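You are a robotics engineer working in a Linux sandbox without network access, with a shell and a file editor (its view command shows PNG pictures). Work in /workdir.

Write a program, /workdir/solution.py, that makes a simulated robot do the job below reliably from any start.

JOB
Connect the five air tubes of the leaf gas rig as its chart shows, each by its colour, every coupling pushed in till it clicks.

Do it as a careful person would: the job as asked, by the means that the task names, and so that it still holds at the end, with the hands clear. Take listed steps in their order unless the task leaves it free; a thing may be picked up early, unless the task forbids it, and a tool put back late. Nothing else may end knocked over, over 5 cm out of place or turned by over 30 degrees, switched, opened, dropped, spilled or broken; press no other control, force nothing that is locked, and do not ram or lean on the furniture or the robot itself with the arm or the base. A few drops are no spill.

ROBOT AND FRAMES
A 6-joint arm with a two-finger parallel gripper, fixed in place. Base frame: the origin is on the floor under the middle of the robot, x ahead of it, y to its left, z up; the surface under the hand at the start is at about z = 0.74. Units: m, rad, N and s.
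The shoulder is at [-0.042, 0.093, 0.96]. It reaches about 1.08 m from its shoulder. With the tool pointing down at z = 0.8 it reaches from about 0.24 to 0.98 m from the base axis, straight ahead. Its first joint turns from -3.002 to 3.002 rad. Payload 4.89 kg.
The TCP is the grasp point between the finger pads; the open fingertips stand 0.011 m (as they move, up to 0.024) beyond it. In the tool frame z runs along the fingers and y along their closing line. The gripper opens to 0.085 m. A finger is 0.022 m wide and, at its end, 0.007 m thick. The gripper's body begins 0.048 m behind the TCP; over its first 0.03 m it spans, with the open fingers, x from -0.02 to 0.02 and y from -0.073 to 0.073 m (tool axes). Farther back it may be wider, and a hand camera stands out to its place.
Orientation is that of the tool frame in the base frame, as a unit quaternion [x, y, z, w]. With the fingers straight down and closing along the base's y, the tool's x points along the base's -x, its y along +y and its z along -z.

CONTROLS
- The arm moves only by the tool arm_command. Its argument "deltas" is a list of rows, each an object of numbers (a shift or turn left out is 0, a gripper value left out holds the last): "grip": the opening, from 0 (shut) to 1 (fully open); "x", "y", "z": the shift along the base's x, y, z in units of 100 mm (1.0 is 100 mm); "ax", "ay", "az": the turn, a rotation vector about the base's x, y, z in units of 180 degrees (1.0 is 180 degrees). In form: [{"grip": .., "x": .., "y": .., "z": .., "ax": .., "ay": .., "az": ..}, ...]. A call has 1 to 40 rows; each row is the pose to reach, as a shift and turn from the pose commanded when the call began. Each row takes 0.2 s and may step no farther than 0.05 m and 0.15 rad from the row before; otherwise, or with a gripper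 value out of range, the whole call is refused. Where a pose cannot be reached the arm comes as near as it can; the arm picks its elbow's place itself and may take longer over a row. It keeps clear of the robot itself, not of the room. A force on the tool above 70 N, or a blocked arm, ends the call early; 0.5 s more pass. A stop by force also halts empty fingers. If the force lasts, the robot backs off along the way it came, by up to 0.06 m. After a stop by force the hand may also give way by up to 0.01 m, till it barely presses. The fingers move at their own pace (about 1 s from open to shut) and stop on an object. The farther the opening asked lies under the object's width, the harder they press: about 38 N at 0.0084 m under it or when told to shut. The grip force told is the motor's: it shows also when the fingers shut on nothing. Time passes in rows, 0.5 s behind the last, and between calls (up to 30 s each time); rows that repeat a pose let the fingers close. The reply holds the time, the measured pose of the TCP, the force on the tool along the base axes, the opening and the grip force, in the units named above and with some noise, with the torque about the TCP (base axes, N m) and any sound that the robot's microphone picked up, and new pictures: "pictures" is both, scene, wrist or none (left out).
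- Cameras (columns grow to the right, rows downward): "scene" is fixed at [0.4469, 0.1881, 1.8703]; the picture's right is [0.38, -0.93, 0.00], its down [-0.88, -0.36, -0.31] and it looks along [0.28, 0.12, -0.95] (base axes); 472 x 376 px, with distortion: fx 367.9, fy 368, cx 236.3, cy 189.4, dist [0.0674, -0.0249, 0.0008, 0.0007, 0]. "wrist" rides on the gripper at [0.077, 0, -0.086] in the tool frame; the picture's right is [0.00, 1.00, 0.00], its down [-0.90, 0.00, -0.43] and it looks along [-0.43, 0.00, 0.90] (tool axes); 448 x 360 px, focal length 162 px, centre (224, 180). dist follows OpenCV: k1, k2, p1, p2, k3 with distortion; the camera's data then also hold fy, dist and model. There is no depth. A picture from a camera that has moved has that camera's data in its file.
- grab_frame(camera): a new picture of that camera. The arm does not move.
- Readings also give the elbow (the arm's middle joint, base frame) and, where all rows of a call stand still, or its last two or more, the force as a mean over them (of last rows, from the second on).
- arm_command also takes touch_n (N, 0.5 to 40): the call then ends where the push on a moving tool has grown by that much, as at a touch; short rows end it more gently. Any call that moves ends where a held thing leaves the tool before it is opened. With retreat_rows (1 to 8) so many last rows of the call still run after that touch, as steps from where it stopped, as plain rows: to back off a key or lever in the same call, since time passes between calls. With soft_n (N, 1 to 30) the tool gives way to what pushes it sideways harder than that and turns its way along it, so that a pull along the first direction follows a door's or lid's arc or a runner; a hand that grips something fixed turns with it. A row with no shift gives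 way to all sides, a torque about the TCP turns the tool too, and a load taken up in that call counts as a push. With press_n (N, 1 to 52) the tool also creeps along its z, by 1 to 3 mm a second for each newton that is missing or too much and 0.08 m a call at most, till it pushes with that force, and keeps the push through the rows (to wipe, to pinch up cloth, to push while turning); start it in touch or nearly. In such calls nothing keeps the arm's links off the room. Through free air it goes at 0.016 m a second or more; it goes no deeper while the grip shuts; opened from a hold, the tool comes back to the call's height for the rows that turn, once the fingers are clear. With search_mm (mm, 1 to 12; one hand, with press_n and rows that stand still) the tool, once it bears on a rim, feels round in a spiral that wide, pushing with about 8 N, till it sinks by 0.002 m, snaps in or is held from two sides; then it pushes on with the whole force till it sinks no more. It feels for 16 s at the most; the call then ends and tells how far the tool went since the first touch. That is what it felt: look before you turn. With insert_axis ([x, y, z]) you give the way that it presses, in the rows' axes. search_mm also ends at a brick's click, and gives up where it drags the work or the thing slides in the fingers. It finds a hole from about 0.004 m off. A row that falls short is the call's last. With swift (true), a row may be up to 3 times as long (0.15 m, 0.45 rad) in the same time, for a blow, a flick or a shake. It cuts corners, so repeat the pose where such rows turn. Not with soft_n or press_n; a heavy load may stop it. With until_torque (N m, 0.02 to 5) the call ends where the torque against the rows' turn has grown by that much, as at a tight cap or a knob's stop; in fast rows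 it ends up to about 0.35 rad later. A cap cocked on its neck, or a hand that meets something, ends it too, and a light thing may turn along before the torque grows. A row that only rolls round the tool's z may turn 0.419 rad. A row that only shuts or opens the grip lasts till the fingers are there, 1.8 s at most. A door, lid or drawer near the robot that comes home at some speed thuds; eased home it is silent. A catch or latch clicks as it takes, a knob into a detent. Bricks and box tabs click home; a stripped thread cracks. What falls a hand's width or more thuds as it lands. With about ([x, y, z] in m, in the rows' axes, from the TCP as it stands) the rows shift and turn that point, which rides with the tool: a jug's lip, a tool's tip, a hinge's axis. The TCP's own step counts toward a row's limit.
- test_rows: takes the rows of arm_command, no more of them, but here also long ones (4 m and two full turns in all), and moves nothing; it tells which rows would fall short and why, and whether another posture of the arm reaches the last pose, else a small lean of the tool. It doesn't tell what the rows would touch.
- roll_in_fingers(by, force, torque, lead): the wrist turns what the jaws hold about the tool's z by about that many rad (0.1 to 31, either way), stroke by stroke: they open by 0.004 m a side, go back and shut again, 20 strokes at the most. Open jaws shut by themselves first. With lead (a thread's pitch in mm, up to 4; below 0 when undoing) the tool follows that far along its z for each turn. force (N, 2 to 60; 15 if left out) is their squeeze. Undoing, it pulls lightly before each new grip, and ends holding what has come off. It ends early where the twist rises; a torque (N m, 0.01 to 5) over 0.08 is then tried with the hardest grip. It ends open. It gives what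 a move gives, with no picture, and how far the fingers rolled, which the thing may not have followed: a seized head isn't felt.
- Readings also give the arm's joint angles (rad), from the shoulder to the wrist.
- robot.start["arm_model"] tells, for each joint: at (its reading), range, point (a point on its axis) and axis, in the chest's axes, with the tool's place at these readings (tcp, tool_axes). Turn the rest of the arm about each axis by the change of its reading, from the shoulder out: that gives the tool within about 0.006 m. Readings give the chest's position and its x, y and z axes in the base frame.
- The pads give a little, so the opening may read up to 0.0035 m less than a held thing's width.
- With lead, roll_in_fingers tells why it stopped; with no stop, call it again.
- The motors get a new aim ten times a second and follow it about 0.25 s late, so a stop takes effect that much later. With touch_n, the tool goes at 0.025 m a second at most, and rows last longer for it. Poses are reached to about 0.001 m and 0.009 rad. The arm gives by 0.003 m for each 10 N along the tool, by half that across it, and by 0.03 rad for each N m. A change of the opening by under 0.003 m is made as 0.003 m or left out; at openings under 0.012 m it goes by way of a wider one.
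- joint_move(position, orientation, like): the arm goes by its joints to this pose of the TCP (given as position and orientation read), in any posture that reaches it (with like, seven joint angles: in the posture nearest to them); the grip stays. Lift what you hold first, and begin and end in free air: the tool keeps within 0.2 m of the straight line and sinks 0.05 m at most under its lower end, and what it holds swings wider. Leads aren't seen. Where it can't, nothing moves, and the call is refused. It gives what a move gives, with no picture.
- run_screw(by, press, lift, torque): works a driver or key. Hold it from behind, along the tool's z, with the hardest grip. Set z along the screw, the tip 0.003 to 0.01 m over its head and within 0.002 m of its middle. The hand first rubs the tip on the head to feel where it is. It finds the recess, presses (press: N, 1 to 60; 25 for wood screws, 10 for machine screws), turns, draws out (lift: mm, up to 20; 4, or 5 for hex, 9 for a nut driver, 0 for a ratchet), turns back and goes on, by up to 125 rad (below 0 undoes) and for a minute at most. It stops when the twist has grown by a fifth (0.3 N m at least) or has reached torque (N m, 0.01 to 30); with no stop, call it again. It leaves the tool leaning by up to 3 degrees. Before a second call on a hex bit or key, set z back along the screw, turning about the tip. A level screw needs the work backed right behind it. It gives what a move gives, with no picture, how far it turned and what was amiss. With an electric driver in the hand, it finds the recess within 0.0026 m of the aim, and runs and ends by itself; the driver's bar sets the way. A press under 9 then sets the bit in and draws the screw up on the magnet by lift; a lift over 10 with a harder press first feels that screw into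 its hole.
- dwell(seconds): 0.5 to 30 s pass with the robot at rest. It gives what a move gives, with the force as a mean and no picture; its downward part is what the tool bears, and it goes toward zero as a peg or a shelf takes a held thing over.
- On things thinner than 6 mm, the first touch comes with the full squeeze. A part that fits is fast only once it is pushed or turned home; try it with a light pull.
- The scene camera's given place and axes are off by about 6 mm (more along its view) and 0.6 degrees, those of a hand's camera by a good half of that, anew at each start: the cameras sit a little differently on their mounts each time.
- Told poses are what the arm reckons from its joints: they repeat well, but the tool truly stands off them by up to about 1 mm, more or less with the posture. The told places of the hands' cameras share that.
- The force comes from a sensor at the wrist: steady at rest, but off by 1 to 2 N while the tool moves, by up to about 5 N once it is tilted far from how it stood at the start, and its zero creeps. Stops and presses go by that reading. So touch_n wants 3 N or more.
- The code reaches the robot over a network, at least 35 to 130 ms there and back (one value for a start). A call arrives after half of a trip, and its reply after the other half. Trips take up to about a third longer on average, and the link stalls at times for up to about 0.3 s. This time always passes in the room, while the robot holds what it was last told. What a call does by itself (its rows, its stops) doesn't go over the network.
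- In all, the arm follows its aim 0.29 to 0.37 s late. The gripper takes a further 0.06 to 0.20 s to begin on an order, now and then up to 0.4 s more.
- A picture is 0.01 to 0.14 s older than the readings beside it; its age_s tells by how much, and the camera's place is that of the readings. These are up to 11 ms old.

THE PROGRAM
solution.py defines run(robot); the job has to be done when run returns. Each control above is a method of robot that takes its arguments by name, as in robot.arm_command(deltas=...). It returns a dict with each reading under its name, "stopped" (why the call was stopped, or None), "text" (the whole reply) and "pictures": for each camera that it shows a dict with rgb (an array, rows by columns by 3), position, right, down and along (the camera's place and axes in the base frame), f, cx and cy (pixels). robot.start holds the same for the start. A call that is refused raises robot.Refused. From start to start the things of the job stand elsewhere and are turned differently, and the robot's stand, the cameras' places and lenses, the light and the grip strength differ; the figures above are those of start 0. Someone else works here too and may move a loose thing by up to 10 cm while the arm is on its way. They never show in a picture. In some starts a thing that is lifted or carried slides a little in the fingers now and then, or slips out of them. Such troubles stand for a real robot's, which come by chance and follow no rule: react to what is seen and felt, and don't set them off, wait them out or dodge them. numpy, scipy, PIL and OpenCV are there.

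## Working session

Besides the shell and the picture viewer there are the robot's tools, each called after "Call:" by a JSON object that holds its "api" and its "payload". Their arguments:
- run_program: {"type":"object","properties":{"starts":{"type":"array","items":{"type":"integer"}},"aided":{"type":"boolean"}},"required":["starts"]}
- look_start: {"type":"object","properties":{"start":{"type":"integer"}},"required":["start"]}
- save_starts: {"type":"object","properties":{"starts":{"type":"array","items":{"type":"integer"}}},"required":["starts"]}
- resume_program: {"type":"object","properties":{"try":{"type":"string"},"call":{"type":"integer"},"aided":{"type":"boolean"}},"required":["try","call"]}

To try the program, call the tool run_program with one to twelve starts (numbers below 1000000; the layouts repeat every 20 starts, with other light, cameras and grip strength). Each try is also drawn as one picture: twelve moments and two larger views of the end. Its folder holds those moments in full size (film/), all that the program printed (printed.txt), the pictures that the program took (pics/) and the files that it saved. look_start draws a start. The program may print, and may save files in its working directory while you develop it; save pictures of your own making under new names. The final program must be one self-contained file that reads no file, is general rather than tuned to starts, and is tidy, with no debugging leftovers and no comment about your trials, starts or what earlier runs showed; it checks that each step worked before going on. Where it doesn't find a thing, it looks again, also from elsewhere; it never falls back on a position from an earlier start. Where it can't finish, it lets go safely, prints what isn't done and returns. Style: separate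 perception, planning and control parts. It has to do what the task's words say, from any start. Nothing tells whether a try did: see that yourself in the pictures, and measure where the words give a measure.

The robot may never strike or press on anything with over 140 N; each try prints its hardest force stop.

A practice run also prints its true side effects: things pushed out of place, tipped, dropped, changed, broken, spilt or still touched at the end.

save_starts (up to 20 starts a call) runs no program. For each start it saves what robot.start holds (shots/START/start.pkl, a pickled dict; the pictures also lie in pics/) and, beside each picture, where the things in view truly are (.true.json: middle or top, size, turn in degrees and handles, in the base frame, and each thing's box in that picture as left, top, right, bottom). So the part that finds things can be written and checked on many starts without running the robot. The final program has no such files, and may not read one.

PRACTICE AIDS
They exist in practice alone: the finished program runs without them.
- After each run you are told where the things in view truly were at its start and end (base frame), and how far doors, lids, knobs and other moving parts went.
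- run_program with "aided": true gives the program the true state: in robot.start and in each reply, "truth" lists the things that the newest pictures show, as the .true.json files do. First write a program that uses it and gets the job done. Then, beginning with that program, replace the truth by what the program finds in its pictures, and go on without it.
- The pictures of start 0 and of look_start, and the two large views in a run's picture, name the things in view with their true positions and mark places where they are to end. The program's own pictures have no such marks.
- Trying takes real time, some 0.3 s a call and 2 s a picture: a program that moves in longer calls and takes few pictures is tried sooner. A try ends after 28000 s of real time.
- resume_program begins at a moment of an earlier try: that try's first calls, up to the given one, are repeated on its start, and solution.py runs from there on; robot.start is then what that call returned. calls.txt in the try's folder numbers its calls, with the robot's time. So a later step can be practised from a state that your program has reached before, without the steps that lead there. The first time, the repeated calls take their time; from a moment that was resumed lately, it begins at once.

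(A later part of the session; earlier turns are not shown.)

```bash
cd /workdir && cat src/20_tubes.py src/30_kin.py
```

```text
# ======================================================================================
# Perception: tubes and couplings
# ======================================================================================

# Each tube's colour, less grey, when the table's colour is taken for grey.
TINTS = np.float32([[0.79, -0.41, -0.38], [0.38, 0.26, -0.64], [-0.38, 0.43, -0.05],
                    [-0.55, -0.24, 0.79], [-0.10, -0.39, 0.49]])
# How much of each tint steel, white or shade may show without being that colour.
FALSE_TINT = np.float32([0.18, 0.24, 0.20, 0.38, 0.20])


@dataclass(frozen=True)
class Coupling:
    """The middle of a coupling's sleeve, and the way that its nozzle points."""
    colour: str
    centre: np.ndarray
    heading: float = 0.0
    pitch: float = 0.0

    @property
    def axes(self):
        """Columns: along the nozzle, to its left, and upward."""
        return Rotation.from_euler("ZY", [self.heading, -self.pitch]).as_matrix()

    @property
    def axis(self):
        return self.axes[:, 0]

    def reversed(self):
        return replace(self, heading=wrap(self.heading + np.pi), pitch=-self.pitch)


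def seated_coupling(colour, port):
    return Coupling(colour, PORT_PLACES[port] - [SLEEVE_LENGTH / 2, 0, 0])


def gap_to_panel(coupling):
    return -coupling.centre[0] - SLEEVE_LENGTH / 2


def table_colour(view):
    """The table's usual colour in front of the panel."""
    colours = view.sample(view.rgb, grid(np.arange(-0.2, -0.02, 0.005), np.arange(-0.2, 0.2, 0.005), 0.0))
    colours = colours[colours.min(-1) > 20].astype(np.float32)
    return np.median(colours / colours.mean(-1, keepdims=True), axis=0)


def tint_of(rgb, ground):
    ratio = rgb / ground * ground.mean(-1, keepdims=True)
    brightness = ratio.mean(-1, keepdims=True)
    return (ratio - brightness) / (brightness + 4)


def paled_yellow(rgb, table):
    """Near 1 where a bright yellow shows as lemon, with its red no stronger than its green."""
    def lemon(red, green, blue):
        return (green - blue - 1.5 * np.abs(red - green)) / (green + 4)

    excess = lemon(*np.moveaxis(rgb, -1, 0)) - max(lemon(*(200 * table)), 0)
    return np.clip((excess - 0.08) / 0.2, 0, 1) * np.clip((rgb[..., 1] - 180) / 30, 0, 1)


class Sight(View):
    """A wrist picture sorted into the table and the five colours.

    By colour, solid is near 1 on the sleeves, and trace is so on the thin tubes as well.
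    """

    def __init__(self, picture, rig, mount, table):
        super().__init__(picture, rig, mount)
        rgb = cv2.GaussianBlur(self.rgb.astype(np.float32), (0, 0), 0.6)
        red, green, blue = np.moveaxis(rgb, -1, 0)
        paled = paled_yellow(rgb, table)
        red[...] = np.where(red > 248, np.maximum(red, 1.75 * green - 0.75 * blue), red)  # red is burnt out first
        slack = np.interp(green, [40, 80], [0.22, 0.13])  # the table is of a warmer colour in deep shade
        self.table = np.float32((np.linalg.norm(tint_of(rgb, table), axis=-1) < slack) & (green > 20) & (paled < 0.2))
        tint = tint_of(rgb, cv2.GaussianBlur(rgb * self.table[..., None], (0, 0), 8) + table)
        strengths = np.linalg.norm(TINTS, axis=1)
        along = tint @ (TINTS.T / strengths)
        fits = along >= np.maximum(along.max(-1), 0.9 * np.linalg.norm(tint, axis=-1))[..., None]
        self.solid, self.trace = {}, {}
        for k, colour in enumerate(COLOURS):
            share = along[..., k] / strengths[k] * fits[..., k]
            if colour == "yellow":  # it pales in bright light, and the table yellows in shade
                share = np.maximum(share * np.interp(green, [70, 170, 215, 245], [0.7, 1.0, 1.35, 2.0]), paled)
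                share = share.astype(np.float32)
            self.solid[colour] = np.clip((share - FALSE_TINT[k]) / 0.45, 0, 1)
            ridge = cv2.morphologyEx(share, cv2.MORPH_TOPHAT, np.ones((9, 9))) / 0.25 - 0.4
            peak = cv2.dilate(share, np.ones((5, 5))) + 1e-6
            core = np.clip(4 * share / peak - 2, 0, 1)
            self.trace[colour] = np.clip(np.maximum(ridge, self.solid[colour]), 0, 1) * core

    def outline(self, coupling, span=(-SLEEVE_LENGTH / 2, SLEEVE_LENGTH / 2), radius=SLEEVE_RADIUS):
        """The outline of a coupling's sleeve, or of another cylinder on its axis."""
        angles = np.linspace(0, 2 * np.pi, 20, endpoint=False)
        rims = [np.c_[along + 0 * angles, radius * np.cos(angles), radius * np.sin(angles)] for along in span]
        corners = self.project(coupling.centre + np.concatenate(rims) @ coupling.axes.T)
        return corners[cv2.convexHull(corners.astype(np.float32), returnPoints=False)[:, 0]]

    def patch(self, coupling):
        """The pixels in and round a sleeve, its colour there, and how far nothing else covers them."""
        outline, size = self.outline(coupling), (self.rgb.shape[1], FINGER_ROW)
        low = np.clip(outline.min(0) - 5, 0, size).astype(int)
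        high = np.clip(outline.max(0) + 6, low, np.minimum(low + 100, size)).astype(int)
        pixels = np.mgrid[low[0]:high[0], low[1]:high[1]].reshape(2, -1).T
        pixels = pixels[outside_by(outline, pixels) < 4]
        at = pixels[:, 1], pixels[:, 0]
        others = np.max([self.solid[colour] for colour in COLOURS if colour != coupling.colour], axis=0)
        free = 1 - cv2.dilate(others, np.ones((3, 3)))[at]
        towards = (self.position - coupling.centre) / np.linalg.norm(self.position - coupling.centre)
        for end in (-1, 1):
            if end * towards @ coupling.axis > 0.1:
                steel = self.outline(coupling, end * (SLEEVE_LENGTH / 2 + np.array([0, FERRULE_LENGTH])), STEEL_RADIUS)
                free *= outside_by(steel, pixels) > 2
        return pixels, self.solid[coupling.colour][at], free

    def trace_without(self, coupling):
        """The traces, with this coupling rubbed out."""
        keep = np.ones(self.rgb.shape[:2], np.float32)
        cv2.fillConvexPoly(keep, np.round(self.outline(coupling, (-0.018, 0.018))).astype(np.int32), 0)
        return {**self.trace, coupling.colour: self.trace[coupling.colour] * cv2.erode(keep, np.ones((7, 7)))}


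def outside_by(outline, pixels):
    """How far the pixels lie outside a convex outline; below zero inside."""
    edges = np.roll(outline, -1, axis=0) - outline
    normals = edges[:, ::-1] * [1, -1] / (np.linalg.norm(edges, axis=1, keepdims=True) + 1e-9)
    return (pixels @ normals.T - (normals * outline).sum(1)).max(1)


def agreed(sights, images, points, least_seen=1):
    """The least value that the points have in the images of the sights that see them."""
    seen = np.array([sight.sees(points) for sight in sights])
    values = np.array([sight.sample(image, points) for sight, image in zip(sights, images)])
    return np.where(seen, values, 1).min(0) * (seen.sum(0) >= least_seen)


def tube_at(sights, colour, points):
    return agreed(sights, [sight.trace[colour] for sight in sights], points)


def fit_sleeve(sights, guess, spread):
    """Fit a sleeve's outline to the sights, about a guess that is good to within the spread.

    The spread is along, across and above the guess, in heading and in pitch.  Gives the
    coupling and the share of its outline that the pictures do not bear out.
    """
    units = np.array([0.001, 0.001, 0.001, 0.08, 0.08, 0.001, 1.0])

    def posed(x):
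        x = x * units
        return Coupling(guess.colour, guess.centre + guess.axes @ x[:3], guess.heading + x[3], guess.pitch + x[4])

    def drawn(x):
        """The sleeve's cover of each pixel; the last two unknowns allow for colour that bleeds."""
        coupling, half = posed(x), (SLEEVE_LENGTH + x[5] * units[5]) / 2
        outside = [outside_by(sight.outline(coupling, (-half, half)), some) for sight, some in zip(sights, pixels)]
        return 0.5 - 0.5 * np.tanh((np.concatenate(outside) - x[6]) / 0.9)

    def cost(x):
        return np.r_[(drawn(x) - paint) * weight, 0.5 * x * units / np.r_[spread, 0.001, 0.5]]

    x = np.zeros(7)
    for _ in range(2):
        pixels, paint, weight = zip(*(sight.patch(posed(x)) for sight in sights))
        paint, weight = np.concatenate(paint), np.concatenate(weight)
        x = least_squares(cost, x, loss="soft_l1", f_scale=0.4, max_nfev=15, ftol=1e-3).x
    x[5:] = np.clip(x[5:], [-2, -0.3], [2, 1.5])
    wrong = np.maximum(np.abs(drawn(x) - paint) - 0.3, 0) / 0.7
    return posed(x), (wrong @ weight + 1) / (drawn(x) @ weight + 1)


def tube_behind(sights, coupling):
    """How surely a tube of the coupling's colour leaves its back end."""
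    back, across, up = np.moveaxis(grid(np.arange(0.023, 0.040, 0.002), np.linspace(-0.2, 0.2, 11),
                                        np.linspace(-0.21, 0.21, 7)), -1, 0)
    points = coupling.centre + np.stack([-back, back * across, back * up], -1) @ coupling.axes.T
    return tube_at(sights, coupling.colour, points).mean(0).max()


def find_couplings(sights, colour, low, high):
    """The couplings of a colour between two corners, the clearest first.

    With one sight they are taken to lie flat; with more, their heights are measured.
    """
    step, stereo = 0.002, len(sights) > 1
    heights = np.arange(SLEEVE_RADIUS, 0.055, 0.004) if stereo else SLEEVE_RADIUS
    points = grid(np.arange(low[0], high[0], step), np.arange(low[1], high[1], step), heights)
    points = points.reshape(points.shape[:2] + (-1, 3))
    paint = agreed(sights, [sight.solid[colour] for sight in sights], points, 1 + stereo)
    bulk = ndimage.gaussian_filter(paint, (2, 2, 0))
    peaks = np.argwhere((bulk > 0.5) & (bulk == ndimage.maximum_filter(bulk, (9, 9, 7))))
    spread = [0.01, 0.01, 0.01, 1.0, 0.2] if stereo else [0.01, 0.01, 0.0002, 1.0, 0.02]
    found = []
    for i, j, k in sorted(peaks, key=lambda peak: -bulk[tuple(peak)])[:6]:
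        near = np.s_[max(i - 7, 0):i + 8, max(j - 7, 0):j + 8, k]
        offsets = (points[near] - points[i, j, k])[..., :2].reshape(-1, 2)
        longest = np.linalg.eigh(offsets.T * (paint[near] * bulk[near]).ravel() @ offsets)[1][:, 1]
        guess = Coupling(colour, points[i, j, k], np.arctan2(longest[1], longest[0]))
        seeing = [sight for sight in sights if sight.sees(guess.centre)]
        if not seeing:
            continue
        coupling, misfit = fit_sleeve(seeing, guess, spread)
        coupling = max(coupling.reversed(), coupling, key=lambda c: tube_behind(seeing, c))
        if misfit < 0.25 and all(np.linalg.norm(coupling.centre - c.centre) > 0.012 for _, c in found):
            found.append((misfit, coupling))
    return [coupling for _, coupling in sorted(found, key=lambda pair: pair[0])]


def coupling_in_port(sights, colour, port):
    """The coupling of this colour as it sits in a port, or None."""
    seat = seated_coupling(colour, port)
    points = seat.centre + grid(np.linspace(-0.012, 0.008, 11), 0.0, 0.0)
    seeing = [sight for sight in sights if sight.sees(seat.centre, 10)]
    cover = max((sight.sample(sight.solid[colour], points).mean() for sight in seeing), default=0)
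    note("cover", port=port, cover=cover, n=len(seeing))
    if cover < 0.35:
        return None
    return fit_sleeve(seeing, seat, [0.01, 0.001, 0.001, 0.05, 0.05])[0]


def tube_runs(sights, colour, low, high):
    """Points where a tube runs straight along the table, each with its heading."""
    step = 0.001
    points = grid(np.arange(low[0], high[0], step), np.arange(low[1], high[1], step), TUBE_RADIUS + 0.001)
    trace = ndimage.gaussian_filter(tube_at(sights, colour, points), 1.0)
    xx, xy, yy = (ndimage.gaussian_filter(trace, 3.0, order) for order in ((2, 0), (1, 1), (0, 2)))
    ridge = np.hypot(xx - yy, 2 * xy)
    peaks = (ridge == ndimage.maximum_filter(ridge * (trace > 0.3), 5)) & (ridge > 0.012) & (xx + yy < -0.6 * ridge)
    return list(zip(points[peaks], 0.5 * np.arctan2(2 * xy, xx - yy)[peaks]))


# ======================================================================================
# Planning
# ======================================================================================

class Arm:
    """The arm's kinematics, to tell which poses it reaches in the posture that it starts in."""

    def __init__(self, start):
        model = start["arm_model"]
        used = [i for i, (low, high) in enumerate(model["range"]) if high > low]
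        chest, chest_axes = np.array(start["chest position"]), np.array(start["chest axes"]).T
        self.rest = np.array(model["at"])[used]
        self.limits = np.array(model["range"])[used]
        self.points = np.array(model["point"])[used] @ chest_axes.T + chest
        axes = np.array(model["axis"])[used] @ chest_axes.T
        self.joint_axes = axes / np.linalg.norm(axes, axis=1, keepdims=True)
        self.crosses = np.array([np.cross(np.eye(3), axis) for axis in self.joint_axes])
        self.tcp = np.array(start["position"])
        self.tool_axes = Rotation.from_quat(start["orientation"]).as_matrix()
        self.rest_heading = Pose.of_tool(self.tcp, self.tool_axes).heading

    def bearing(self, point):
        """The first joint's angle that brings the upright hand over a point of the base frame."""
        aside = (self.tcp - self.points[0]) @ self.joint_axes[1]
        way = (point - self.points[0])[:2]
        return np.arctan2(way[1], way[0]) - np.arcsin(aside / max(np.linalg.norm(way), 0.2))

    def last_joint(self, pose, frame):
        """About where the last joint stands, without folding its angle into one turn."""
        swing = self.bearing(frame.to_base(pose.tip)) - self.bearing(self.tcp)
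        return self.rest[-1] + swing - (pose.heading + frame.yaw - self.rest_heading)

    def unwound(self, pose, frame):
        """The same pose, with the heading taken in the turn that the last joint can reach."""
        angle = self.last_joint(pose, frame)
        return replace(pose, heading=pose.heading + angle - wrap(angle))

    def forward(self, joints):
        turn, shift, points, axes = np.eye(3), np.zeros(3), [], []
        for angle, point, axis, cross in zip(joints - self.rest, self.points, self.joint_axes, self.crosses):
            points.append(turn @ point + shift)
            axes.append(turn @ axis)
            turn = turn @ (np.eye(3) + np.sin(angle) * cross + (1 - np.cos(angle)) * cross @ cross)
            shift = points[-1] - turn @ point
        tcp, axes = turn @ self.tcp + shift, np.array(axes)
        return tcp, turn @ self.tool_axes, np.c_[np.cross(axes, tcp - points), axes].T

    def reaches(self, pose, frame, least_elbow=0.30):
        target, target_axes = frame.to_base(pose.tcp), frame.axes @ pose.axes
        joints = self.rest.copy()
        joints[0] += self.bearing(target) - self.bearing(self.tcp)
        joints[-1] = self.last_joint(pose, frame)
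        for _ in range(25):
            tcp, axes, jacobian = self.forward(joints)
            error = np.r_[target - tcp, Rotation.from_matrix(target_axes @ axes.T).as_rotvec()]
            if np.abs(error).max() < 5e-4:
                inside = (joints > self.limits[:, 0] + 0.06) & (joints < self.limits[:, 1] - 0.06)
                return bool(inside.all() and least_elbow < joints[2] < 2.6)
            step = np.linalg.solve(jacobian.T @ jacobian + 1e-4 * np.eye(6), jacobian.T @ error)
            joints += step * min(1.0, 0.5 / np.abs(step).max())
        return False
```

```bash
cd /workdir && cat src/40_plan.py src/50_hand.py
```

```text
def hand_points(opening):
    """Points on the hand's outside, from its fingertips along the tool's axes."""
    half = opening / 2
    # Each part's half thickness, the reach of its sides, and its span behind the fingertips.
    parts = [(FINGER_HALF_WIDTH, half + 0.008, 0.0, 0.02), (FINGER_HALF_WIDTH, half + 0.013, 0.02, 0.038),
             (0.014, half + 0.034, 0.038, 0.06), (0.02, 0.068, 0.06, 0.105), (0.04, 0.06, 0.105, 0.2)]
    boxes = [[[-x, -y, -far], [x, y, -near]] for x, y, near, far in parts]
    boxes.append(CAMERA_IN_TOOL - [0, 0, FINGER_REACH] + np.array([[-0.04, -0.03, -0.03], [0.02, 0.03, 0.005]]))
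    return np.concatenate([grid(*(np.linspace(a, b, n) for a, b, n in zip(*box, (3, 7, 4)))).reshape(-1, 3)
                           for box in boxes])


@dataclass(frozen=True)
class Grasp:
    """Where to shut the fingers, and on what: a coupling, or with none the tube itself."""
    pose: Pose
    opening: float
    cost: float
    coupling: Coupling = None

    @property
    def can_plug(self):
        """Whether the hand stays clear of the panel when it pushes this coupling in."""
        return (self.coupling is not None and abs(wrap(self.pose.heading - self.coupling.heading)) < 0.1
                and self.pose.tilt - self.coupling.pitch > np.radians(11))

    def pose_for(self, place):
        """The hand's pose that brings the held coupling to another place."""
        offset = (self.pose.tip - self.coupling.centre) @ self.coupling.axes
        return Pose(place.centre + place.axes @ offset, place.heading,
                    self.pose.tilt - self.coupling.pitch + place.pitch)

    def coupling_at(self, pose):
        """Where the held coupling is when the hand has this pose."""
        offset = (self.coupling.centre - self.pose.tip) @ self.pose.axes
        return Coupling(self.coupling.colour, pose.tip + pose.axes @ offset, pose.heading,
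                        self.coupling.pitch + pose.tilt - self.pose.tilt)


class Planner:
    """Chooses views, grasps and ways for one arm at one rig.  Seated maps ports to colours."""

    def __init__(self, arm, rig, start_picture, seated):
        self.arm, self.rig, self.start_picture, self.seated = arm, rig, start_picture, seated
        self.failed_grasps = []

    def ports_taken(self, colour):
        return [port for port in PORTS_OF[colour] if port in self.seated]

    def clearance(self, pose, opening):
        """How far the hand is from the rig and from the couplings in it."""
        points = pose.tip + hand_points(opening) @ pose.axes.T
        plugs = [PORT_PLACES[port] + [[-0.036, -0.007, -0.007], [0, 0.007, 0.007]] for port in self.seated]
        boxes = np.array([*RIG_BOXES, *NEAR_BOXES, *plugs])[:, None]
        return np.maximum(boxes[..., 0, :] - points, points - boxes[..., 1, :]).max(-1).min()

    def allows(self, pose, opening, margin):
        return self.clearance(pose, opening) > margin and self.arm.reaches(pose, self.rig)

    def unwound(self, pose):
        return self.arm.unwound(pose, self.rig)

    def inward(self, point):
        """The level direction from a point towards the robot."""
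        way = (self.rig.from_base(self.arm.points[0]) - point) * [1, 1, 0]
        return way / np.linalg.norm(way)

    def within_reach(self, pose):
        """The pose, drawn towards the robot as far as the arm needs."""
        for distance in np.arange(0, 0.3, 0.02):
            nearer = pose.shifted(distance * self.inward(pose.tip))
            if self.arm.reaches(nearer, self.rig):
                return nearer
        return pose

    def way(self, start, end, opening, least_height=LOOP_HEIGHT):
        """Waypoints from one pose to another that pass over the tubes, clear of the rig and within reach."""
        margin = min(0.008, self.clearance(start, opening) - 0.002, self.clearance(end, opening) - 0.002)
        clear = []
        for retreat, height in product((0, 0.05, 0.11), np.arange(least_height, 0.36, 0.03)):
            over = [self.within_reach(pose.at_height(max(height, pose.tip[2])).shifted(retreat * self.inward(pose.tip)))
                    for pose in (start, end)]
            between = [a.towards(b, part) for a, b, count in ((start, over[0], 5), (*over, 24), (over[1], end, 5))
                       for part in np.arange(1, count + 1) / count]
            way = [pose for pose, at in zip(over, (start, end)) if np.linalg.norm(pose.tip - at.tip) > 0.002] + [end]
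            if all(self.clearance(pose, opening) > margin for pose in between):
                if all(self.arm.reaches(pose, self.rig, least_elbow=0.2) for pose in between[6:-4:2]):
                    return way
                clear.append(way)
        return clear[0] if clear else way

    def view_from(self, pose):
        """The wrist camera as it would stand with the hand in this pose."""
        turn = self.rig.axes @ pose.axes @ self.arm.tool_axes.T
        axes = {name: turn @ self.start_picture[name] for name in ("right", "down", "along")}
        return View({**self.start_picture, **axes, "position": self.rig.to_base(pose.camera)}, self.rig)

    def view(self, target, offset, present_heading=0.0, border=25):
        """A pose that shows the target inside a border, with the camera as near as may be to an offset from it."""
        options = []
        for rise, retreat, heading, tilt in product((0, 0.03, 0.06, 0.1, 0.15), (0, 0.04, 0.09, 0.16),
                                                    np.radians([0, -30, 30, -60, 60, -90, 90]),
                                                    np.radians([0, 15, 30])):
            camera = target + offset + rise * UP + retreat * self.inward(target)
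            cost = rise + retreat + 0.02 * abs(heading - present_heading)
            options.append((cost, camera, Pose(np.zeros(3), heading, tilt)))
        for _, camera, turned in sorted(options, key=lambda option: option[0]):
            pose = turned.shifted(camera - turned.camera)
            if pose.tip[2] > 0.055 and self.view_from(pose).sees(target, border) and self.allows(pose, OPEN, 0.012):
                return pose
        return None

    def distrust(self, pose):
        """An added cost where grasps have failed before, most of all for the same tilt."""
        near = [failed.pose for failed in self.failed_grasps if np.linalg.norm(failed.pose.tip - pose.tip) < 0.012]
        return len(near) ** 2 * 0.8 + sum(abs(other.tilt - pose.tilt) < 0.06 for other in near)

    def coupling_grasps(self, coupling):
        """The ways to take a coupling that the arm and the rig allow."""
        if coupling.centre[2] < SLEEVE_RADIUS + 0.0017:  # so low, it can only lie flat
            coupling = Coupling(coupling.colour, np.r_[coupling.centre[:2], SLEEVE_RADIUS], coupling.heading)
        holds = [(coupling, tilt, cost) for tilt, cost in ((16, 0), (24, 0.3), (12, 0.3), (32, 1.0), (0, 4))]
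        holds += [(coupling.reversed(), tilt, 4) for tilt in (0, 24)]
        for facing, lean, cost in holds:
            lean = np.radians(lean)
            tilt = lean + facing.pitch
            tip = facing.centre + facing.axes @ [-0.003, 0, FINGER_HALF_WIDTH * np.sin(lean) - 0.0055]
            tip[2] = max(tip[2], FINGER_HALF_WIDTH * abs(np.sin(tilt)) + 0.001)
            pose = self.unwound(Pose(tip, facing.heading, tilt))
            if tilt < np.radians(35) and self.arm.reaches(pose, self.rig):
                for opening, extra in ((0.030, 0), (0.022, 0.4)):
                    if self.clearance(pose, opening) > 0.003:
                        yield Grasp(pose, opening, cost + extra + self.distrust(pose), coupling)

    def best_grasp(self, sights, coupling):
        """The way to take a coupling that has the least tube in the fingers' way, or None."""
        traces = [sight.trace_without(coupling) for sight in sights]
        grasps = []
        for grasp in self.coupling_grasps(coupling):
            points = finger_path(grasp)
            offsets = (points - coupling.centre) @ coupling.axes
            points = points[(np.hypot(offsets[:, 1], offsets[:, 2]) > SLEEVE_RADIUS + 0.001)]
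            grasps.append(replace(grasp, cost=grasp.cost + clutter(sights, traces, points, coupling.colour)))
        return min(grasps, key=lambda grasp: grasp.cost, default=None)

    def pinches(self, sight, coupling, avoid):
        """Ways to take a coupling's tube near it, but not near the couplings to avoid; the best first."""
        options = []
        for point, heading in tube_runs([sight], coupling.colour, coupling.centre - 0.17, coupling.centre + 0.17):
            if all(np.linalg.norm(point - other.centre) > 0.032 for other in [coupling, *avoid]):
                grasp = Grasp(Pose(np.r_[point[:2], 0.0005], heading), 0.022, 0.0)
                points = finger_path(grasp)
                points = points[np.abs((points - point) @ left_of(heading)) > 0.006]
                behind = np.linalg.norm(point - coupling.centre + 0.04 * coupling.axis)
                cost = clutter([sight], [sight.trace], points, coupling.colour) + 30 * behind + 3 * self.distrust(grasp.pose)
                options.append((cost, grasp))
        for cost, grasp in sorted(options, key=lambda option: option[0]):
            for tilt, half_turn in product(np.radians([0, 20]), (0, np.pi)):
                heading = wrap(2 * grasp.pose.heading) / 2 + half_turn
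                pose = self.unwound(Pose(grasp.pose.tip + FINGER_HALF_WIDTH * np.sin(tilt) * UP, heading, tilt))
                if self.allows(pose, grasp.opening, 0.005):
                    yield Grasp(pose, grasp.opening, cost)
                    break

    def free_place(self, sight, grasp, coupling, anchor):
        """Where to move a grasp so that its coupling lies free on the table, or None.

        The anchor is the port that holds the tube's other end, if any does.
        """
        options = []
        for distance, way, turn in product((0.04, 0.07, 0.11, 0.16), np.radians(np.arange(0, 360, 30)),
                                           (0, np.clip(-wrap(coupling.heading), -0.8, 0.8))):
            end = replace(grasp.pose.shifted(distance * level(way)), heading=grasp.pose.heading + turn)
            centre = end.tip + turn_about(UP, turn) @ (coupling.centre - grasp.pose.tip)
            moved = Coupling(coupling.colour, np.r_[centre[:2], SLEEVE_RADIUS], coupling.heading + turn)
            around = moved.centre + grid(*[np.linspace(-0.03, 0.03, 13)] * 2, -0.003).reshape(-1, 3)
            free = sight.sample(np.maximum(sight.table, sight.trace[coupling.colour]), around) * sight.sees(around)
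            cost = 8 * distance + 0.5 * abs(turn) + 12 * np.mean(1 - free)
            if grasp.coupling is None:  # a tube is better pulled than pushed
                cost += 25 * max((end.tip - grasp.pose.tip) @ (coupling.centre - grasp.pose.tip), 0) / 0.1
            if anchor is not None:
                cost += 40 * max(np.linalg.norm(moved.centre - PORT_PLACES[anchor]) - 0.16, 0)
            options.append((cost, end, moved))
        for _, end, moved in sorted(options, key=lambda option: option[0]):
            hold = self.unwound(Pose(moved.centre, moved.heading, np.radians(16)))
            slid = [grasp.pose.towards(end, part).shifted(0.01 * UP) for part in np.linspace(0.2, 1, 5)]
            if (self.clearance(hold, OPEN) > 0.02 and self.arm.reaches(hold, self.rig, least_elbow=0.6)
                    and all(self.allows(pose, grasp.opening, 0.003) for pose in slid)):
                return end
        return None

    def laying(self, coupling, other, loose):
        """For a tube's first end: the cost, the port, and how far aside to let the tube down.

        The tube springs back to a U, so its other end comes to lie on the side where it lay
        before, unless it is let down on the opposite side and so trails under the held end.
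        """
        side = 1 if other is None else np.sign((other.centre - coupling.centre) @ left_of(coupling.heading))
        options = []
        for port, (aside, lands, cost) in product(PORTS_OF[coupling.colour], (
                (0.0, (-0.05, 0.07), 0.0), (0.03, (-0.07, 0.095), 0.0), (0.06, (-0.08, 0.12), 0.1),
                (0.09, (-0.085, 0.14), 0.2), (0.12, (-0.10, 0.165), 0.4), (-0.09, (-0.125, -0.08), 2.5))):
            place = PORT_PLACES[port] * [1, 1, 0] + [lands[0], side * lands[1], 0]
            twisted = (port == PORTS_OF[coupling.colour][0]) == (side > 0)
            gaps = [abs(place[1] - PORT_PLACES[taken][1]) for taken in [port, *self.seated]]
            gaps += [np.linalg.norm(place - thing.centre) - 0.02 for thing in loose]
            crowding = 8 * np.exp(-(np.maximum(gaps, 0) / 0.032) ** 2).sum()
            options.append((cost + 4 * twisted + crowding, port, side * aside))
        return min(options)

    def ends_to_try(self, couplings, loose):
        """A tube's loose couplings, the easiest first, each with its port and, for a first end, the way aside."""
        options = []
        for coupling in couplings:
            free = [port for port in PORTS_OF[coupling.colour] if port not in self.seated]
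            cost, port, aside = 0.0, free[0], None
            if len(free) == 2:
                other = next((end for end in couplings if end is not coupling), None)
                around = [thing for colour, some in loose.items() if colour != coupling.colour for thing in some]
                cost, port, aside = self.laying(coupling, other, around)
            cost += min((grasp.cost for grasp in self.coupling_grasps(coupling)), default=10)
            options.append((cost, coupling, port, aside))
        return [option[1:] for option in sorted(options, key=lambda option: option[0])]

    def next_tube(self, colours, loose):
        """Which of these tubes to do next.

        A tube that is begun is finished.  Then comes one with a plugged port beside its own, before it
        is hemmed in from both sides; else the rightmost.  A loose tube in that one's way goes before it.
        """
        def rank(colour):
            left, right = PORTS_OF[colour]
            hemmed = 0 < left and right < len(PORTS) - 1 and (left - 1 in self.seated or right + 1 in self.seated)
            return not self.ports_taken(colour), not hemmed, left if hemmed else -right

        first, *others = sorted(colours, key=rank)
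        high, low = PORT_PLACES[PORTS_OF[first], 1]
        in_the_way = [colour for colour in others
                      if any(low - 0.05 < c.centre[1] < high + 0.03 and c.centre[0] < 0 for c in loose[colour])]
        return in_the_way[0] if in_the_way and not self.ports_taken(first) else first


def finger_path(grasp):
    """Points in the room that the fingers sweep as they come down and shut."""
    reach = grasp.opening / 2 + 0.008
    points = grid(np.arange(-0.012, 0.013, 0.002), np.arange(-reach, reach + 0.001, 0.002), np.arange(0, 0.05, 0.002))
    points = points.reshape(-1, 3) + [0, 0, 0.002 - FINGER_HALF_WIDTH * abs(np.sin(grasp.pose.tilt))]
    return grasp.pose.tip + points @ turn_about(UP, grasp.pose.heading).T


def clutter(sights, traces, points, own_colour):
    """About how many centimetres of tube lie among points that are 2 mm apart; other tubes count twice."""
    found = [agreed(sights, [trace[colour] for trace in traces], points, min(2, len(sights))) for colour in COLOURS]
    weights = [[1 if colour == own_colour else 2] for colour in COLOURS]
    return (weights * np.clip(2 * np.array(found) - 0.6, 0, 1)).max(0).sum() / 25


# ======================================================================================
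# Control
# ======================================================================================

class Hand:
    """Moves the hand along straight lines and keeps track of the pose that is commanded."""

    def __init__(self, robot, arm):
        self.robot, self.arm = robot, arm
        self.frame = BASE
        self.reply = robot.start
        self.pose = self.measured(self.arm.rest_heading)
        self.sounds = []

    def measured(self, near_heading=None):
        axes = self.frame.axes.T @ Rotation.from_quat(self.reply["orientation"]).as_matrix()
        pose = Pose.of_tool(self.frame.from_base(np.array(self.reply["position"])), axes)
        near = self.pose.heading if near_heading is None else near_heading
        return replace(pose, heading=near + wrap(pose.heading - near))

    def use_frame(self, frame):
        self.pose = replace(self.pose, tip=frame.from_base(self.frame.to_base(self.pose.tip)),
                            heading=self.pose.heading + self.frame.yaw - frame.yaw)
        self.frame = frame

    @property
    def opening(self):
        return self.reply["grip_width"]

    @property
    def force(self):
        return np.array(self.reply.get("mean force") or self.reply["force"]) @ self.frame.axes

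    def row(self, pose, opening):
        shift = self.frame.axes @ (pose.tcp - self.pose.tcp) * 10
        turn = self.frame.axes @ Rotation.from_matrix(pose.axes @ self.pose.axes.T).as_rotvec() / np.pi
        row = dict(zip(("x", "y", "z", "ax", "ay", "az"), np.r_[shift, turn].tolist()))
        if opening is not None:
            row["grip"] = opening / MAX_OPENING
        return row

    def line(self, start, end, speed):
        """One pose for each row from start to end, easing in and out."""
        turn = np.linalg.norm([end.heading - start.heading, end.tilt - start.tilt, end.roll - start.roll])
        length = np.linalg.norm(end.tip - start.tip) + FINGER_REACH * turn
        rows = max(length / (0.2 * speed), turn / 0.12)
        if rows <= 1:
            return [end]
        count = int(np.ceil(rows)) + 2
        pace = np.minimum(np.minimum(np.arange(1, count + 1), np.arange(count, 0, -1)), 3)
        return [start.towards(end, part) for part in np.cumsum(pace) / pace.sum()]

    def move(self, *waypoints, speed=0.2, opening=None, rest=0, pictures=None, **options):
        """Go through the waypoints, then stand for some rows.  Tells whether nothing stopped it."""
        path = []
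        for pose in waypoints:
            path += self.line(path[-1] if path else self.pose, pose, speed)
        path += [path[-1] if path else self.pose] * rest
        while path:
            count = 1
            while count < min(len(path), 40) and abs(path[count].heading - self.pose.heading) < 2.6:
                count += 1
            part, path = path[:count], path[count:]
            if pictures and not path:
                options["pictures"] = pictures
            self.reply = self.robot.arm_command(deltas=[self.row(p, opening) for p in part], **options)
            self.sounds.append(self.reply.get("heard") or "")
            if self.reply["stopped"] or "out of reach" in self.reply["text"]:
                self.pose = self.measured(self.pose.towards(part[-1], 0.5).heading)
                return False
            self.pose = part[-1]
        if rest and not options.keys() - {"pictures"} and np.linalg.norm(self.force) < 3:
            self.pose = self.pose.towards(self.measured(), 0.5)
        return True

    def withdraw(self):
        """Lower what is held till it touches, let go, and rise."""
        self.pose = self.measured()
        if 0.001 < self.opening < 0.018:
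            table = self.frame.from_base(TABLE_Z * UP)[2]
            self.move(self.pose.at_height(table + 0.005), speed=0.025, touch_n=4)
        self.move(opening=OPEN, rest=1)
        self.move(self.pose.shifted(0.1 * UP), speed=0.1)

    def has_heard(self, sound):
        """Whether the microphone has picked up this sound since it was last asked about."""
        heard = any(sound in some for some in self.sounds)
        self.sounds = [some.replace(sound, "") for some in self.sounds if some]
        return heard

    def picture(self, camera="wrist"):
        pictures = self.reply.get("pictures") or {}
        if camera not in pictures:
            pictures = self.robot.grab_frame(camera=camera)["pictures"]
        return pictures[camera]
```

```bash
cd /workdir && cat src/55_eye.py
```

```text
def guess_rig(hand):
    """Rough frames of the rig, from both cameras; for each further one the arm goes elsewhere."""
    def best():
        return max((spot_panel(hand.picture(camera)) for camera in ("scene", "wrist")), key=lambda found: found[0])

    x, y, height = hand.pose.tip
    score, rig = best()
    if score > 0.7:
        yield rig
    ahead = np.arctan2(y, x)
    ahead += np.clip(wrap(np.arctan2(rig.origin[1], rig.origin[0]) - ahead), -1.0, 1.0)
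    for bearing in ahead + np.array([0.0, 0.5, -0.5, 0.25, -0.25]):
        hand.use_frame(BASE)
        hand.move(hand.pose.at_height(height), Pose(0.42 * level(bearing) + height * UP, bearing, np.radians(30)),
                  rest=2, pictures="both")
        score, rig = best()
        if score > 0.55:
            yield rig


def calibrate(hand, rig):
    """Look at the rings from all sides.  Gives the rig's frame, the camera's mount and the table's colour, or None."""
    hand.use_frame(rig)
    hand.move(Pose(np.array([-0.15, 0, 0.20]), 0, np.radians(30)), rest=2, pictures="wrist", opening=OPEN)
    first = hand.picture()
    _, rig = spot_panel(first, rig)
    sightings = [(first, find_rings(View(first, rig), 0.03))]
    note("first", rings=len(sightings[0][1]))
    if len(sightings[0][1]) < 4:
        return None
    rig, mount, misfit = fit_panel(sightings, rig, np.zeros(6))
    for *tip, heading, tilt in ((-0.09, 0.10, 0.08, -35, 35), (-0.06, 0.10, 0.07, 0, 18),
                                (-0.07, 0.0, 0.12, 40, 0), (-0.07, 0.0, 0.12, -40, 0),
                                (-0.06, -0.10, 0.07, 0, 18), (-0.09, -0.10, 0.08, 35, 35)):
        hand.use_frame(rig)
        hand.move(Pose(np.array(tip), *np.radians([heading, tilt])), rest=2, pictures="wrist")
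        picture = hand.picture()
        rings = find_rings(View(picture, rig, mount), 0.008)
        if rings:
            sightings.append((picture, rings))
            rig, mount, misfit = fit_panel(sightings, rig, mount)
    note("rings", n=[len(rings) for _, rings in sightings], misfit=misfit)
    if len(sightings) < 4 or misfit > 0.5:
        return None
    hand.use_frame(rig)
    return rig, mount, table_colour(View(first, rig, mount))


class Scout:
    """Takes the wrist camera round to find couplings, and remembers where the loose ones were seen."""

    def __init__(self, hand, plan, calibration):
        self.hand, self.plan, self.calibration = hand, plan, calibration
        self.loose = {colour: [] for colour in COLOURS}

    def sight(self):
        return Sight(self.hand.picture(), *self.calibration)

    def look(self, pose):
        self.hand.move(*self.plan.way(self.hand.pose, pose, OPEN), rest=2, pictures="wrist", opening=OPEN)
        return self.sight()

    def look_at(self, x, y, height, behind=0.0):
        """Look at a place on the table from above, or from as near to that as the rig and the arm allow."""
        target = np.array([x, y, 0.0])
        pose = self.plan.view(target, np.array([-behind, 0.0, height]), border=50)
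        return self.look(pose or self.plan.within_reach(Pose(target + [-0.05, 0, 0.28], 0.0, np.radians(25))))

    def is_loose(self, sight, coupling):
        """Whether a coupling lies on the table, and is not one of those in the panel."""
        around = coupling.centre + grid(*[np.linspace(-0.03, 0.03, 7)] * 2, 0.0)
        pixel = sight.project(coupling.centre)
        seats = [seated_coupling(coupling.colour, port) for port in self.plan.ports_taken(coupling.colour)]
        return (sight.sample(sight.table, around).mean() > 0.2
                and all(outside_by(sight.outline(seat), pixel[None])[0] > 1 for seat in seats))

    def spot(self, sight, colour):
        """The loose couplings of a colour that a picture from above shows."""
        found = find_couplings([sight], colour, sight.position - 0.4, sight.position + 0.4)
        return [coupling for coupling in found if self.is_loose(sight, coupling)]

    def survey(self):
        """Note where all the loose couplings lie."""
        for x, y, low, high in ((0.02, -0.34, -1.0, -0.15), (-0.08, 0.0, -0.15, 0.15), (0.0, 0.33, 0.15, 1.0)):
            sight = self.look_at(x, y, 0.40)
            for colour in COLOURS:
                self.loose[colour] += [c for c in self.spot(sight, colour) if low < c.centre[1] < high]
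        note("survey", loose=self.loose)

    def search(self, colour):
        """Look for the loose couplings of a colour, first where they were last, and give them."""
        taken = self.plan.ports_taken(colour)
        places = []
        if self.loose[colour]:
            x, y, _ = np.mean([coupling.centre for coupling in self.loose[colour]], axis=0)
            places.append((x, y, 0.25 if taken else 0.31))
        if taken:
            y = PORT_PLACES[taken[0]][1]
            places += [(-0.1, y + 0.1, 0.27), (-0.1, y - 0.1, 0.27), (-0.17, y, 0.35),
                       (-0.05, y + 0.08, 0.16, 0.12), (-0.05, y - 0.08, 0.16, 0.12), (0.05, y, 0.35)]
        else:
            places += [(x, y, 0.38) for x in (-0.08, 0.1, -0.18) for y in (-0.35, 0.0, 0.35, 0.55)]
            places += [(-0.05, y, 0.16, 0.12) for y in (-0.15, 0.0, 0.15)]
        for place in places:
            self.loose[colour] = self.spot(self.look_at(*place), colour)[:3 - len(taken)]
            if self.loose[colour]:
                break
        note("search", colour=colour, n=len(self.loose[colour]), k=places.index(place))
        return self.loose[colour]

    def look_round(self, target, heading):
        """Close sights of a place from up to three sides."""
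        across, along = left_of(wrap(2 * heading) / 2), level(wrap(2 * heading) / 2)
        sights = []
        for offset in (0.05 * across - 0.06 * along, 0.0 * along, -0.05 * across - 0.06 * along):
            pose = self.plan.view(target, offset + 0.15 * UP, self.hand.pose.heading)
            if pose is not None:
                sights.append(self.look(pose))
        return sights

    def measure(self, rough):
        """Gives a loose coupling as it is measured from close by, or None, and the sights."""
        for swing in (0.0, 0.8):
            sights = self.look_round(rough.centre, rough.heading + swing)
            for some in filter(lambda some: len(some) > 1, [sights, *combinations(sights, 2)]):
                found = find_couplings(some, rough.colour, rough.centre - 0.045, rough.centre + 0.045)
                found = [coupling for coupling in found if self.is_loose(some[0], coupling)]
                if found:
                    coupling = min(found, key=lambda c: np.linalg.norm(c.centre - rough.centre))
                    note("measure", rough=rough, coupling=coupling, n=len(some) + 10 * (swing > 0))
                    return coupling, sights
        note("measure", rough=rough, coupling=None, n=len(sights))
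        return None, sights

    def inspect(self, port, colour):
        """Gives the coupling in a port as it is measured from close by, or None, and the sights."""
        sights = self.look_round(seated_coupling(colour, port).centre - [0.015, 0, 0], 0.0)
        return coupling_in_port(sights, colour, port), sights

    def doubtful_ports(self):
        """The ports that were plugged, but do not look so from in front of the panel."""
        sights = [self.look_at(-0.03, y, 0.2, 0.07) for y in (-0.17, -0.085, 0.0, 0.085, 0.17)]
        doubtful = []
        for port, colour in self.plan.seated.items():
            nearest = sorted(sights, key=lambda sight: abs(sight.position[1] - PORT_PLACES[port][1]))[:2]
            coupling = coupling_in_port(nearest, colour, port)
            note("port", port=port, gap=None if coupling is None else gap_to_panel(coupling))
            if coupling is None or gap_to_panel(coupling) > MOST_GAP:
                doubtful.append(port)
        return doubtful
```

```bash
cd /workdir && cat src/60_job.py; cat dev/rec.py dev/fault.py dev/build.sh
```

```text
CARRY_HEIGHT = 0.33
MOST_TRIES = 14
MOST_CHECKS = 12
GIVE = np.array([0.0004, 0.00015, 0.0003])  # m that a push moves on for each N that it is off, along and across
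# Where to try the nozzle, to the left and up, as long as it meets the panel's face.
PROBES = ((0, 0), (0, 0.0025), (0, -0.0025), (0, 0.005), (0.0025, 0), (-0.0025, 0), (0, -0.005))
# A coupling clicks only when in line with its port: the pitches (degrees) and pushes (N) to try.
ROCKING = ((0, 21), (-3, 21), (-6, 21), (-9, 21), (-4, 21), (2, 21), (5, 21), (8, 21), (0, 26))


class Fitter:
    """Takes, carries and plugs couplings, and checks each step by grip, force and sound."""

    def __init__(self, hand, plan, scout):
        self.hand, self.plan, self.scout = hand, plan, scout

    def holds(self, grasp):
        width, slack = (2 * TUBE_RADIUS, 0.003) if grasp.coupling is None else (2 * SLEEVE_RADIUS, 0.0012)
        return abs(self.hand.opening + 0.0003 - width) < slack

    def take(self, grasp):
        """Go down round a coupling or a tube and shut the fingers.  Gives the grasp as it came about, or None."""
        hand, pose = self.hand, grasp.pose
        if not hand.move(*self.plan.way(hand.pose, pose.shifted(0.045 * UP), OPEN), opening=grasp.opening):
            self.plan.failed_grasps.append(grasp)
            return None
        if hand.move(pose.shifted(0.016 * UP), speed=0.08) and hand.move(pose, speed=0.025, touch_n=4, rest=1):
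            short = 0.0
        else:
            short = max(hand.pose.tip[2] - pose.tip[2], 0.0)
        held = False
        if short < 0.0035:
            grasp = replace(grasp, pose=pose.shifted(short * UP))
            hand.move(grasp.pose, opening=grasp.opening, rest=1)
            hand.move(opening=0, rest=1)
            held = self.holds(grasp)
        note("take", grasp=grasp, short=short, width=hand.opening, held=held)
        if held:
            return grasp
        self.plan.failed_grasps.append(grasp)
        self.let_go(grasp.opening)
        return None

    def let_go(self, opening=OPEN):
        """Open the fingers, and draw them up and back."""
        hand = self.hand
        hand.move(opening=opening, rest=1)
        hand.move(self.plan.within_reach(hand.pose.shifted(-0.055 * hand.pose.axes[:, 2])), speed=0.1)

    def set_down(self, end, opening):
        """Bring what is held to a place on the table, gently enough not to pull on its tube, and let go."""
        hand = self.hand
        height = max(hand.pose.tip[2], 0.016)
        hand.move(hand.pose.at_height(height), end.at_height(height), speed=0.025, touch_n=4)
        hand.move(hand.pose.at_height(end.tip[2] + 0.001), speed=0.025, touch_n=4)
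        self.let_go(opening)

    def make_way(self, grasp, coupling):
        """Move a coupling that cannot be plugged from where it lies: by this grasp, or else by its tube."""
        colour, (x, y, _) = coupling.colour, coupling.centre
        sight = self.scout.look_at(x - 0.04, y, 0.32)
        taken = self.plan.ports_taken(colour)
        others = self.scout.loose[colour] + [seated_coupling(colour, port) for port in taken]
        pinches = islice(self.plan.pinches(sight, coupling, others), 8)
        for grasp in chain([] if grasp is None else [grasp], pinches):
            end = self.plan.free_place(sight, grasp, coupling, taken[0] if taken else None)
            note("drag", grasp=grasp, end=end)
            if end is not None:
                if self.take(grasp):
                    self.set_down(end, grasp.opening)
                    self.scout.loose[colour] = [replace(coupling, centre=coupling.centre + end.tip - grasp.pose.tip)]
                return True
        return False

    def carry(self, grasp, port, aside):
        """Bring the held coupling before its port.  With aside, the whole tube is lifted and let down there."""
        hand, plan = self.hand, self.plan
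        seat = seated_coupling(grasp.coupling.colour, port)
        before = grasp.pose_for(seat).shifted([-0.02, 0, 0])
        near = before.shifted([-0.02, 0, 0.025])
        lifted = plan.within_reach(hand.pose.shifted(0.03 * UP))
        if aside is None:
            legs = [(plan.way(lifted, near, 2 * SLEEVE_RADIUS, 0.07), 0.12, 0)]
        else:
            high = hand.pose.at_height(CARRY_HEIGHT)
            over = replace(before, tip=np.array([-0.06, before.tip[1] + aside, CARRY_HEIGHT]))
            corner = [high.shifted([-0.06 - high.tip[0], 0, 0])] if high.tip[0] > -0.02 else []
            way = [plan.within_reach(pose) for pose in (high.at_height(0.12), high, *corner, over, over.at_height(0.27))]
            legs = [(way[:-1], 0.15, 8), (way[-1:], 0.08, 0), ([near], 0.12, 0)]
        for way, speed, rest in [([lifted], 0.08, 0), *legs]:
            if not (hand.move(*way, speed=speed, rest=rest) and self.holds(grasp)):
                self.scout.loose[seat.colour] = [grasp.coupling_at(hand.pose)]
                return False
        self.scout.loose[seat.colour] = [replace(seat, centre=seat.centre + [-0.07, 1.5 * (aside or 0), 0])]
        hand.move(rest=1, pictures="wrist"); note("held", grasp=grasp)
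        return hand.move(before, speed=0.06)

    def pose_in(self, grasp, port, offset, pitch=0.0):
        """The hand's pose for the coupling in a port, but shifted, and tipped up about its nozzle."""
        seat = seated_coupling(grasp.coupling.colour, port)
        tipped = replace(seat, pitch=pitch)
        return grasp.pose_for(replace(tipped, centre=seat.centre + offset + 0.018 * (seat.axis - tipped.axis)))

    def push(self, grasp, port, offset):
        """Push the nozzle in by small steps, giving way to side forces and rocking it if it sticks.

        Tells how that ended: "click", "face" if the nozzle met the panel, or "stuck".
        """
        hand, home = self.hand, self.pose_in(grasp, port, 0.0)
        hand.move(self.pose_in(grasp, port, offset - [NOZZLE_LENGTH + 0.005, 0, 0]), speed=0.03, rest=4)
        hand.has_heard("snap")
        free, offset, stages = hand.force, offset - [0.008, 0, 0], list(ROCKING)
        trail = []
        while stages and offset[0] < 0.012:
            pitch, wanted = stages[0]
            moved = hand.move(self.pose_in(grasp, port, offset, np.radians(pitch)), speed=0.015, rest=4)
            force, depth = hand.force - free, hand.measured().tip[0] - home.tip[0]
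            trail.append((round(depth * 1000, 1), round(-force[0]))); note("trail", trail=trail, give=offset, pitch=pitch)
            if hand.has_heard("snap"):
                return "click"
            if -force[0] > 10 and depth < -0.008 and len(stages) == len(ROCKING):
                return "face"
            if not moved or depth > 0.002:
                break
            if -force[0] > wanted - 1.5:
                del stages[0]
            offset = offset + np.clip((force + [wanted, 0, 0]) * GIVE, -0.002, 0.002)
        return "stuck"

    def push_in(self, grasp, port):
        """Push the held coupling into the port, feeling round for it if need be.  Tells whether it clicked."""
        for left, up in PROBES:
            outcome = self.push(grasp, port, np.array([0.0, left, up]))
            note("pushed", ok=outcome == "click", outcome=outcome)
            if outcome == "click":
                return True
            self.hand.move(self.hand.measured().shifted([-0.005 if outcome == "face" else -0.014, 0, 0]), speed=0.03)
            if outcome == "stuck" or not self.holds(grasp):
                break
        return False

    def put_down(self, grasp):
        """Lay the coupling on a free place in front of the panel, if it is still held."""
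        hand, plan, colour = self.hand, self.plan, grasp.coupling.colour
        if hand.opening < TUBE_RADIUS / 2:
            hand.move(opening=OPEN, rest=1)
            return
        x, y, _ = hand.pose.tip
        flat = Coupling(colour, np.array([min(x, -0.07), y, SLEEVE_RADIUS]), hand.pose.heading)
        low = replace(grasp, pose=grasp.pose_for(flat), coupling=flat)
        hand.move(hand.pose.shifted([min(-0.04 - x, 0), 0, 0]), speed=0.06)
        hand.move(plan.within_reach(low.pose.at_height(0.12).shifted([0.02, 0, 0])), speed=0.1, rest=2, pictures="wrist")
        taken = plan.ports_taken(colour)
        end = plan.free_place(self.scout.sight(), low, flat, taken[0] if taken else None) or low.pose
        note("put_down", end=end)
        hand.move(end.at_height(0.07), end.at_height(0.03), speed=0.08)
        self.set_down(end, OPEN)
        self.scout.loose[colour] = [low.coupling_at(end)]

    def plug(self, grasp, port, brought):
        """Push in a coupling that was brought to its port and let go; put it down if that fails."""
        if brought and self.push_in(grasp, port):
            self.plan.seated[port] = grasp.coupling.colour
            self.hand.move(self.hand.measured(), speed=0.03)
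            self.let_go()
        else:
            self.put_down(grasp)


class Job:
    """Works through the tubes till every port of the chart is seen to be plugged."""

    def __init__(self, hand, plan, calibration):
        self.hand, self.plan = hand, plan
        self.scout = Scout(hand, plan, calibration)
        self.fitter = Fitter(hand, plan, self.scout)
        self.tries = dict.fromkeys(COLOURS, 0)

    def plug_an_end(self, colour):
        """One attempt to bring an end of this tube into a port, or at least to a better place."""
        plan, scout, fitter = self.plan, self.scout, self.fitter
        self.tries[colour] += 1
        note("try", colour=colour)
        stuck = []
        for rough, port, aside in plan.ends_to_try(scout.search(colour), scout.loose):
            if not any(plan.coupling_grasps(rough)):
                stuck.append((None, rough))
                continue
            coupling, sights = scout.measure(rough)
            if coupling is None:
                if self.tries[colour] > 3:
                    stuck.append((None, rough))
                continue
            grasp = plan.best_grasp(sights, coupling)
            note("grasp", grasp=grasp, port=port, aside=aside, cost=0)
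            if grasp is None or not grasp.can_plug or grasp.cost > 2:
                stuck.append((grasp if grasp is not None and grasp.cost < 6 else None, coupling))
                continue
            grasp = fitter.take(grasp)
            if grasp is not None:
                fitter.plug(grasp, port, fitter.carry(grasp, port, aside))
            return
        for grasp, coupling in sorted(stuck, key=lambda option: option[0] is None):
            if fitter.make_way(grasp, coupling):
                return

    def check_ports(self):
        """Look at the plugged ports, and end clear of them.  Tells whether they are still as they were seen.

        An empty port is to be done again, and a coupling that stands out is pushed home.
        """
        touched = False
        for port in self.scout.doubtful_ports():
            coupling, sights = self.scout.inspect(port, self.plan.seated[port])
            note("inspect", port=port, gap=None if coupling is None else gap_to_panel(coupling))
            if coupling is not None and gap_to_panel(coupling) <= MOST_GAP:
                continue
            del self.plan.seated[port]
            grasp = None if coupling is None else self.plan.best_grasp(sights, coupling)
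            if grasp is not None and grasp.can_plug:
                touched = True
                if self.fitter.take(grasp):
                    self.fitter.plug(grasp, port, True)
        self.hand.move(self.plan.within_reach(self.hand.pose.at_height(0.25)), rest=1)
        return not self.hand.has_heard("pop") and not touched

    def next_colour(self):
        """The tube to work on, or None when there is nothing more to try."""
        left = [colour for colour in COLOURS
                if len(self.plan.ports_taken(colour)) < 2 and self.tries[colour] < MOST_TRIES]
        return self.plan.next_tube(left, self.scout.loose) if left else None

    def run(self):
        self.scout.survey()
        settled = True
        for _ in range(MOST_CHECKS):
            while settled and self.next_colour() is not None:
                self.plug_an_end(self.next_colour())
                settled = not self.hand.has_heard("pop")
            settled = self.check_ports()
            if settled and self.next_colour() is None:
                break
        note("end", seated=dict(self.plan.seated), tries=self.tries, _scout=self.scout)


def run(robot):
    arm = Arm(robot.start)
    hand = Hand(robot, arm)
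    seated = {}
    try:
        calibration = next(filter(None, (calibrate(hand, rig) for rig in guess_rig(hand))), None)
        if calibration is None:
            print("The rig's panel was not found.")
        else:
            note("cal", rig=calibration[0], mount=calibration[1], table=calibration[2])
            Job(hand, Planner(arm, calibration[0], robot.start["pictures"]["wrist"], seated), calibration).run()
    except robot.Refused as refusal:
        print(f"Stopped, as a move was refused: {refusal}")
        hand.withdraw()
    missing = [f"{colour} to {PORTS[port]}" for colour in COLOURS for port in PORTS_OF[colour] if port not in seated]
    print("Not connected: " + ", ".join(missing) if missing else "All five tubes are connected.")


# ---- development recorder ----
import pickle as _pk
class _Rec:
    def __init__(s, robot):
        s._r=robot; s.start=robot.start; s.Refused=robot.Refused; s.log=[('start',{},robot.start)]
    def __getattr__(s, name):
        fn=getattr(s._r,name)
        def call(**kw):
            rep=fn(**kw)
            s.log.append((name,{a:b for a,b in kw.items() if a!='deltas'},rep))
            return rep
        return call
_NOTES=[]; _T=[0]
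_REC=[None]
def note(tag,_scout=None,**kw):
    if _scout: _scout.look_at(-0.1,0.0,0.32)
    if tag=='trail': _T[0]=kw; return
    if tag=='pushed': kw={**kw,**_T[0]}
    _NOTES.append((tag,len(_REC[0].log)-1,_plain(kw)))
    if tag=='end': print('seated',len(kw['seated']),'tries',list(kw['tries'].values()))
_run=run
def run(robot):
    r=_Rec(robot); _REC[0]=r
    try: _run(r)
    finally:
        _pk.dump((r.log,_NOTES),open('log.pkl','wb'))
def _plain(x):
    if isinstance(x,(list,tuple)): return [_plain(a) for a in x]
    if isinstance(x,dict): return {k:_plain(v) for k,v in x.items()}
    if hasattr(x,'__dataclass_fields__'): return {k:_plain(getattr(x,k)) for k in x.__dataclass_fields__}
    return x

# ---- development: let the coupling go at random points of the carry ----
_carry=Fitter.carry
def _faulty(self,grasp,port,aside):
    hand=self.hand
    if not hasattr(self,'_rng'): self._rng=np.random.default_rng(int(abs(hand.frame.origin[0])*1e7)); self._n=0
    rng=self._rng
    if rng.random()>0.35 or self._n>=3: return _carry(self,grasp,port,aside)
    self._n+=1
    leg=[rng.choice([1,1,1,3]) if aside is not None else 1]; move=hand.move
    def faulty(*way,**kw):
        if leg[0]!=0:
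            leg[0]-=1; return move(*way,**kw)
        leg[0]=-1
        path=[]
        for p in way: path+=hand.line(path[-1] if path else hand.pose,p,kw['speed'])
        path=path[:rng.integers(1,len(path)+1)]
        while path:
            part,path=path[:15],path[15:]
            hand.reply=hand.robot.arm_command(deltas=[hand.row(p,None) for p in part]); hand.pose=part[-1]
        move(opening=0.024,rest=1); move(rest=4); move(opening=0,rest=1)
        note('FAULT',at=hand.pose.tip.round(2),first=aside is not None)
        return False
    hand.move=faulty
    try: return _carry(self,grasp,port,aside)
    finally: del hand.move
Fitter.carry=_faulty
cd /workdir; cat src/*.py dev/rec.py > solution.py; python3 -m pyflakes solution.py 2>/dev/null || python3 -c "import ast;ast.parse(open('solution.py').read())"
```

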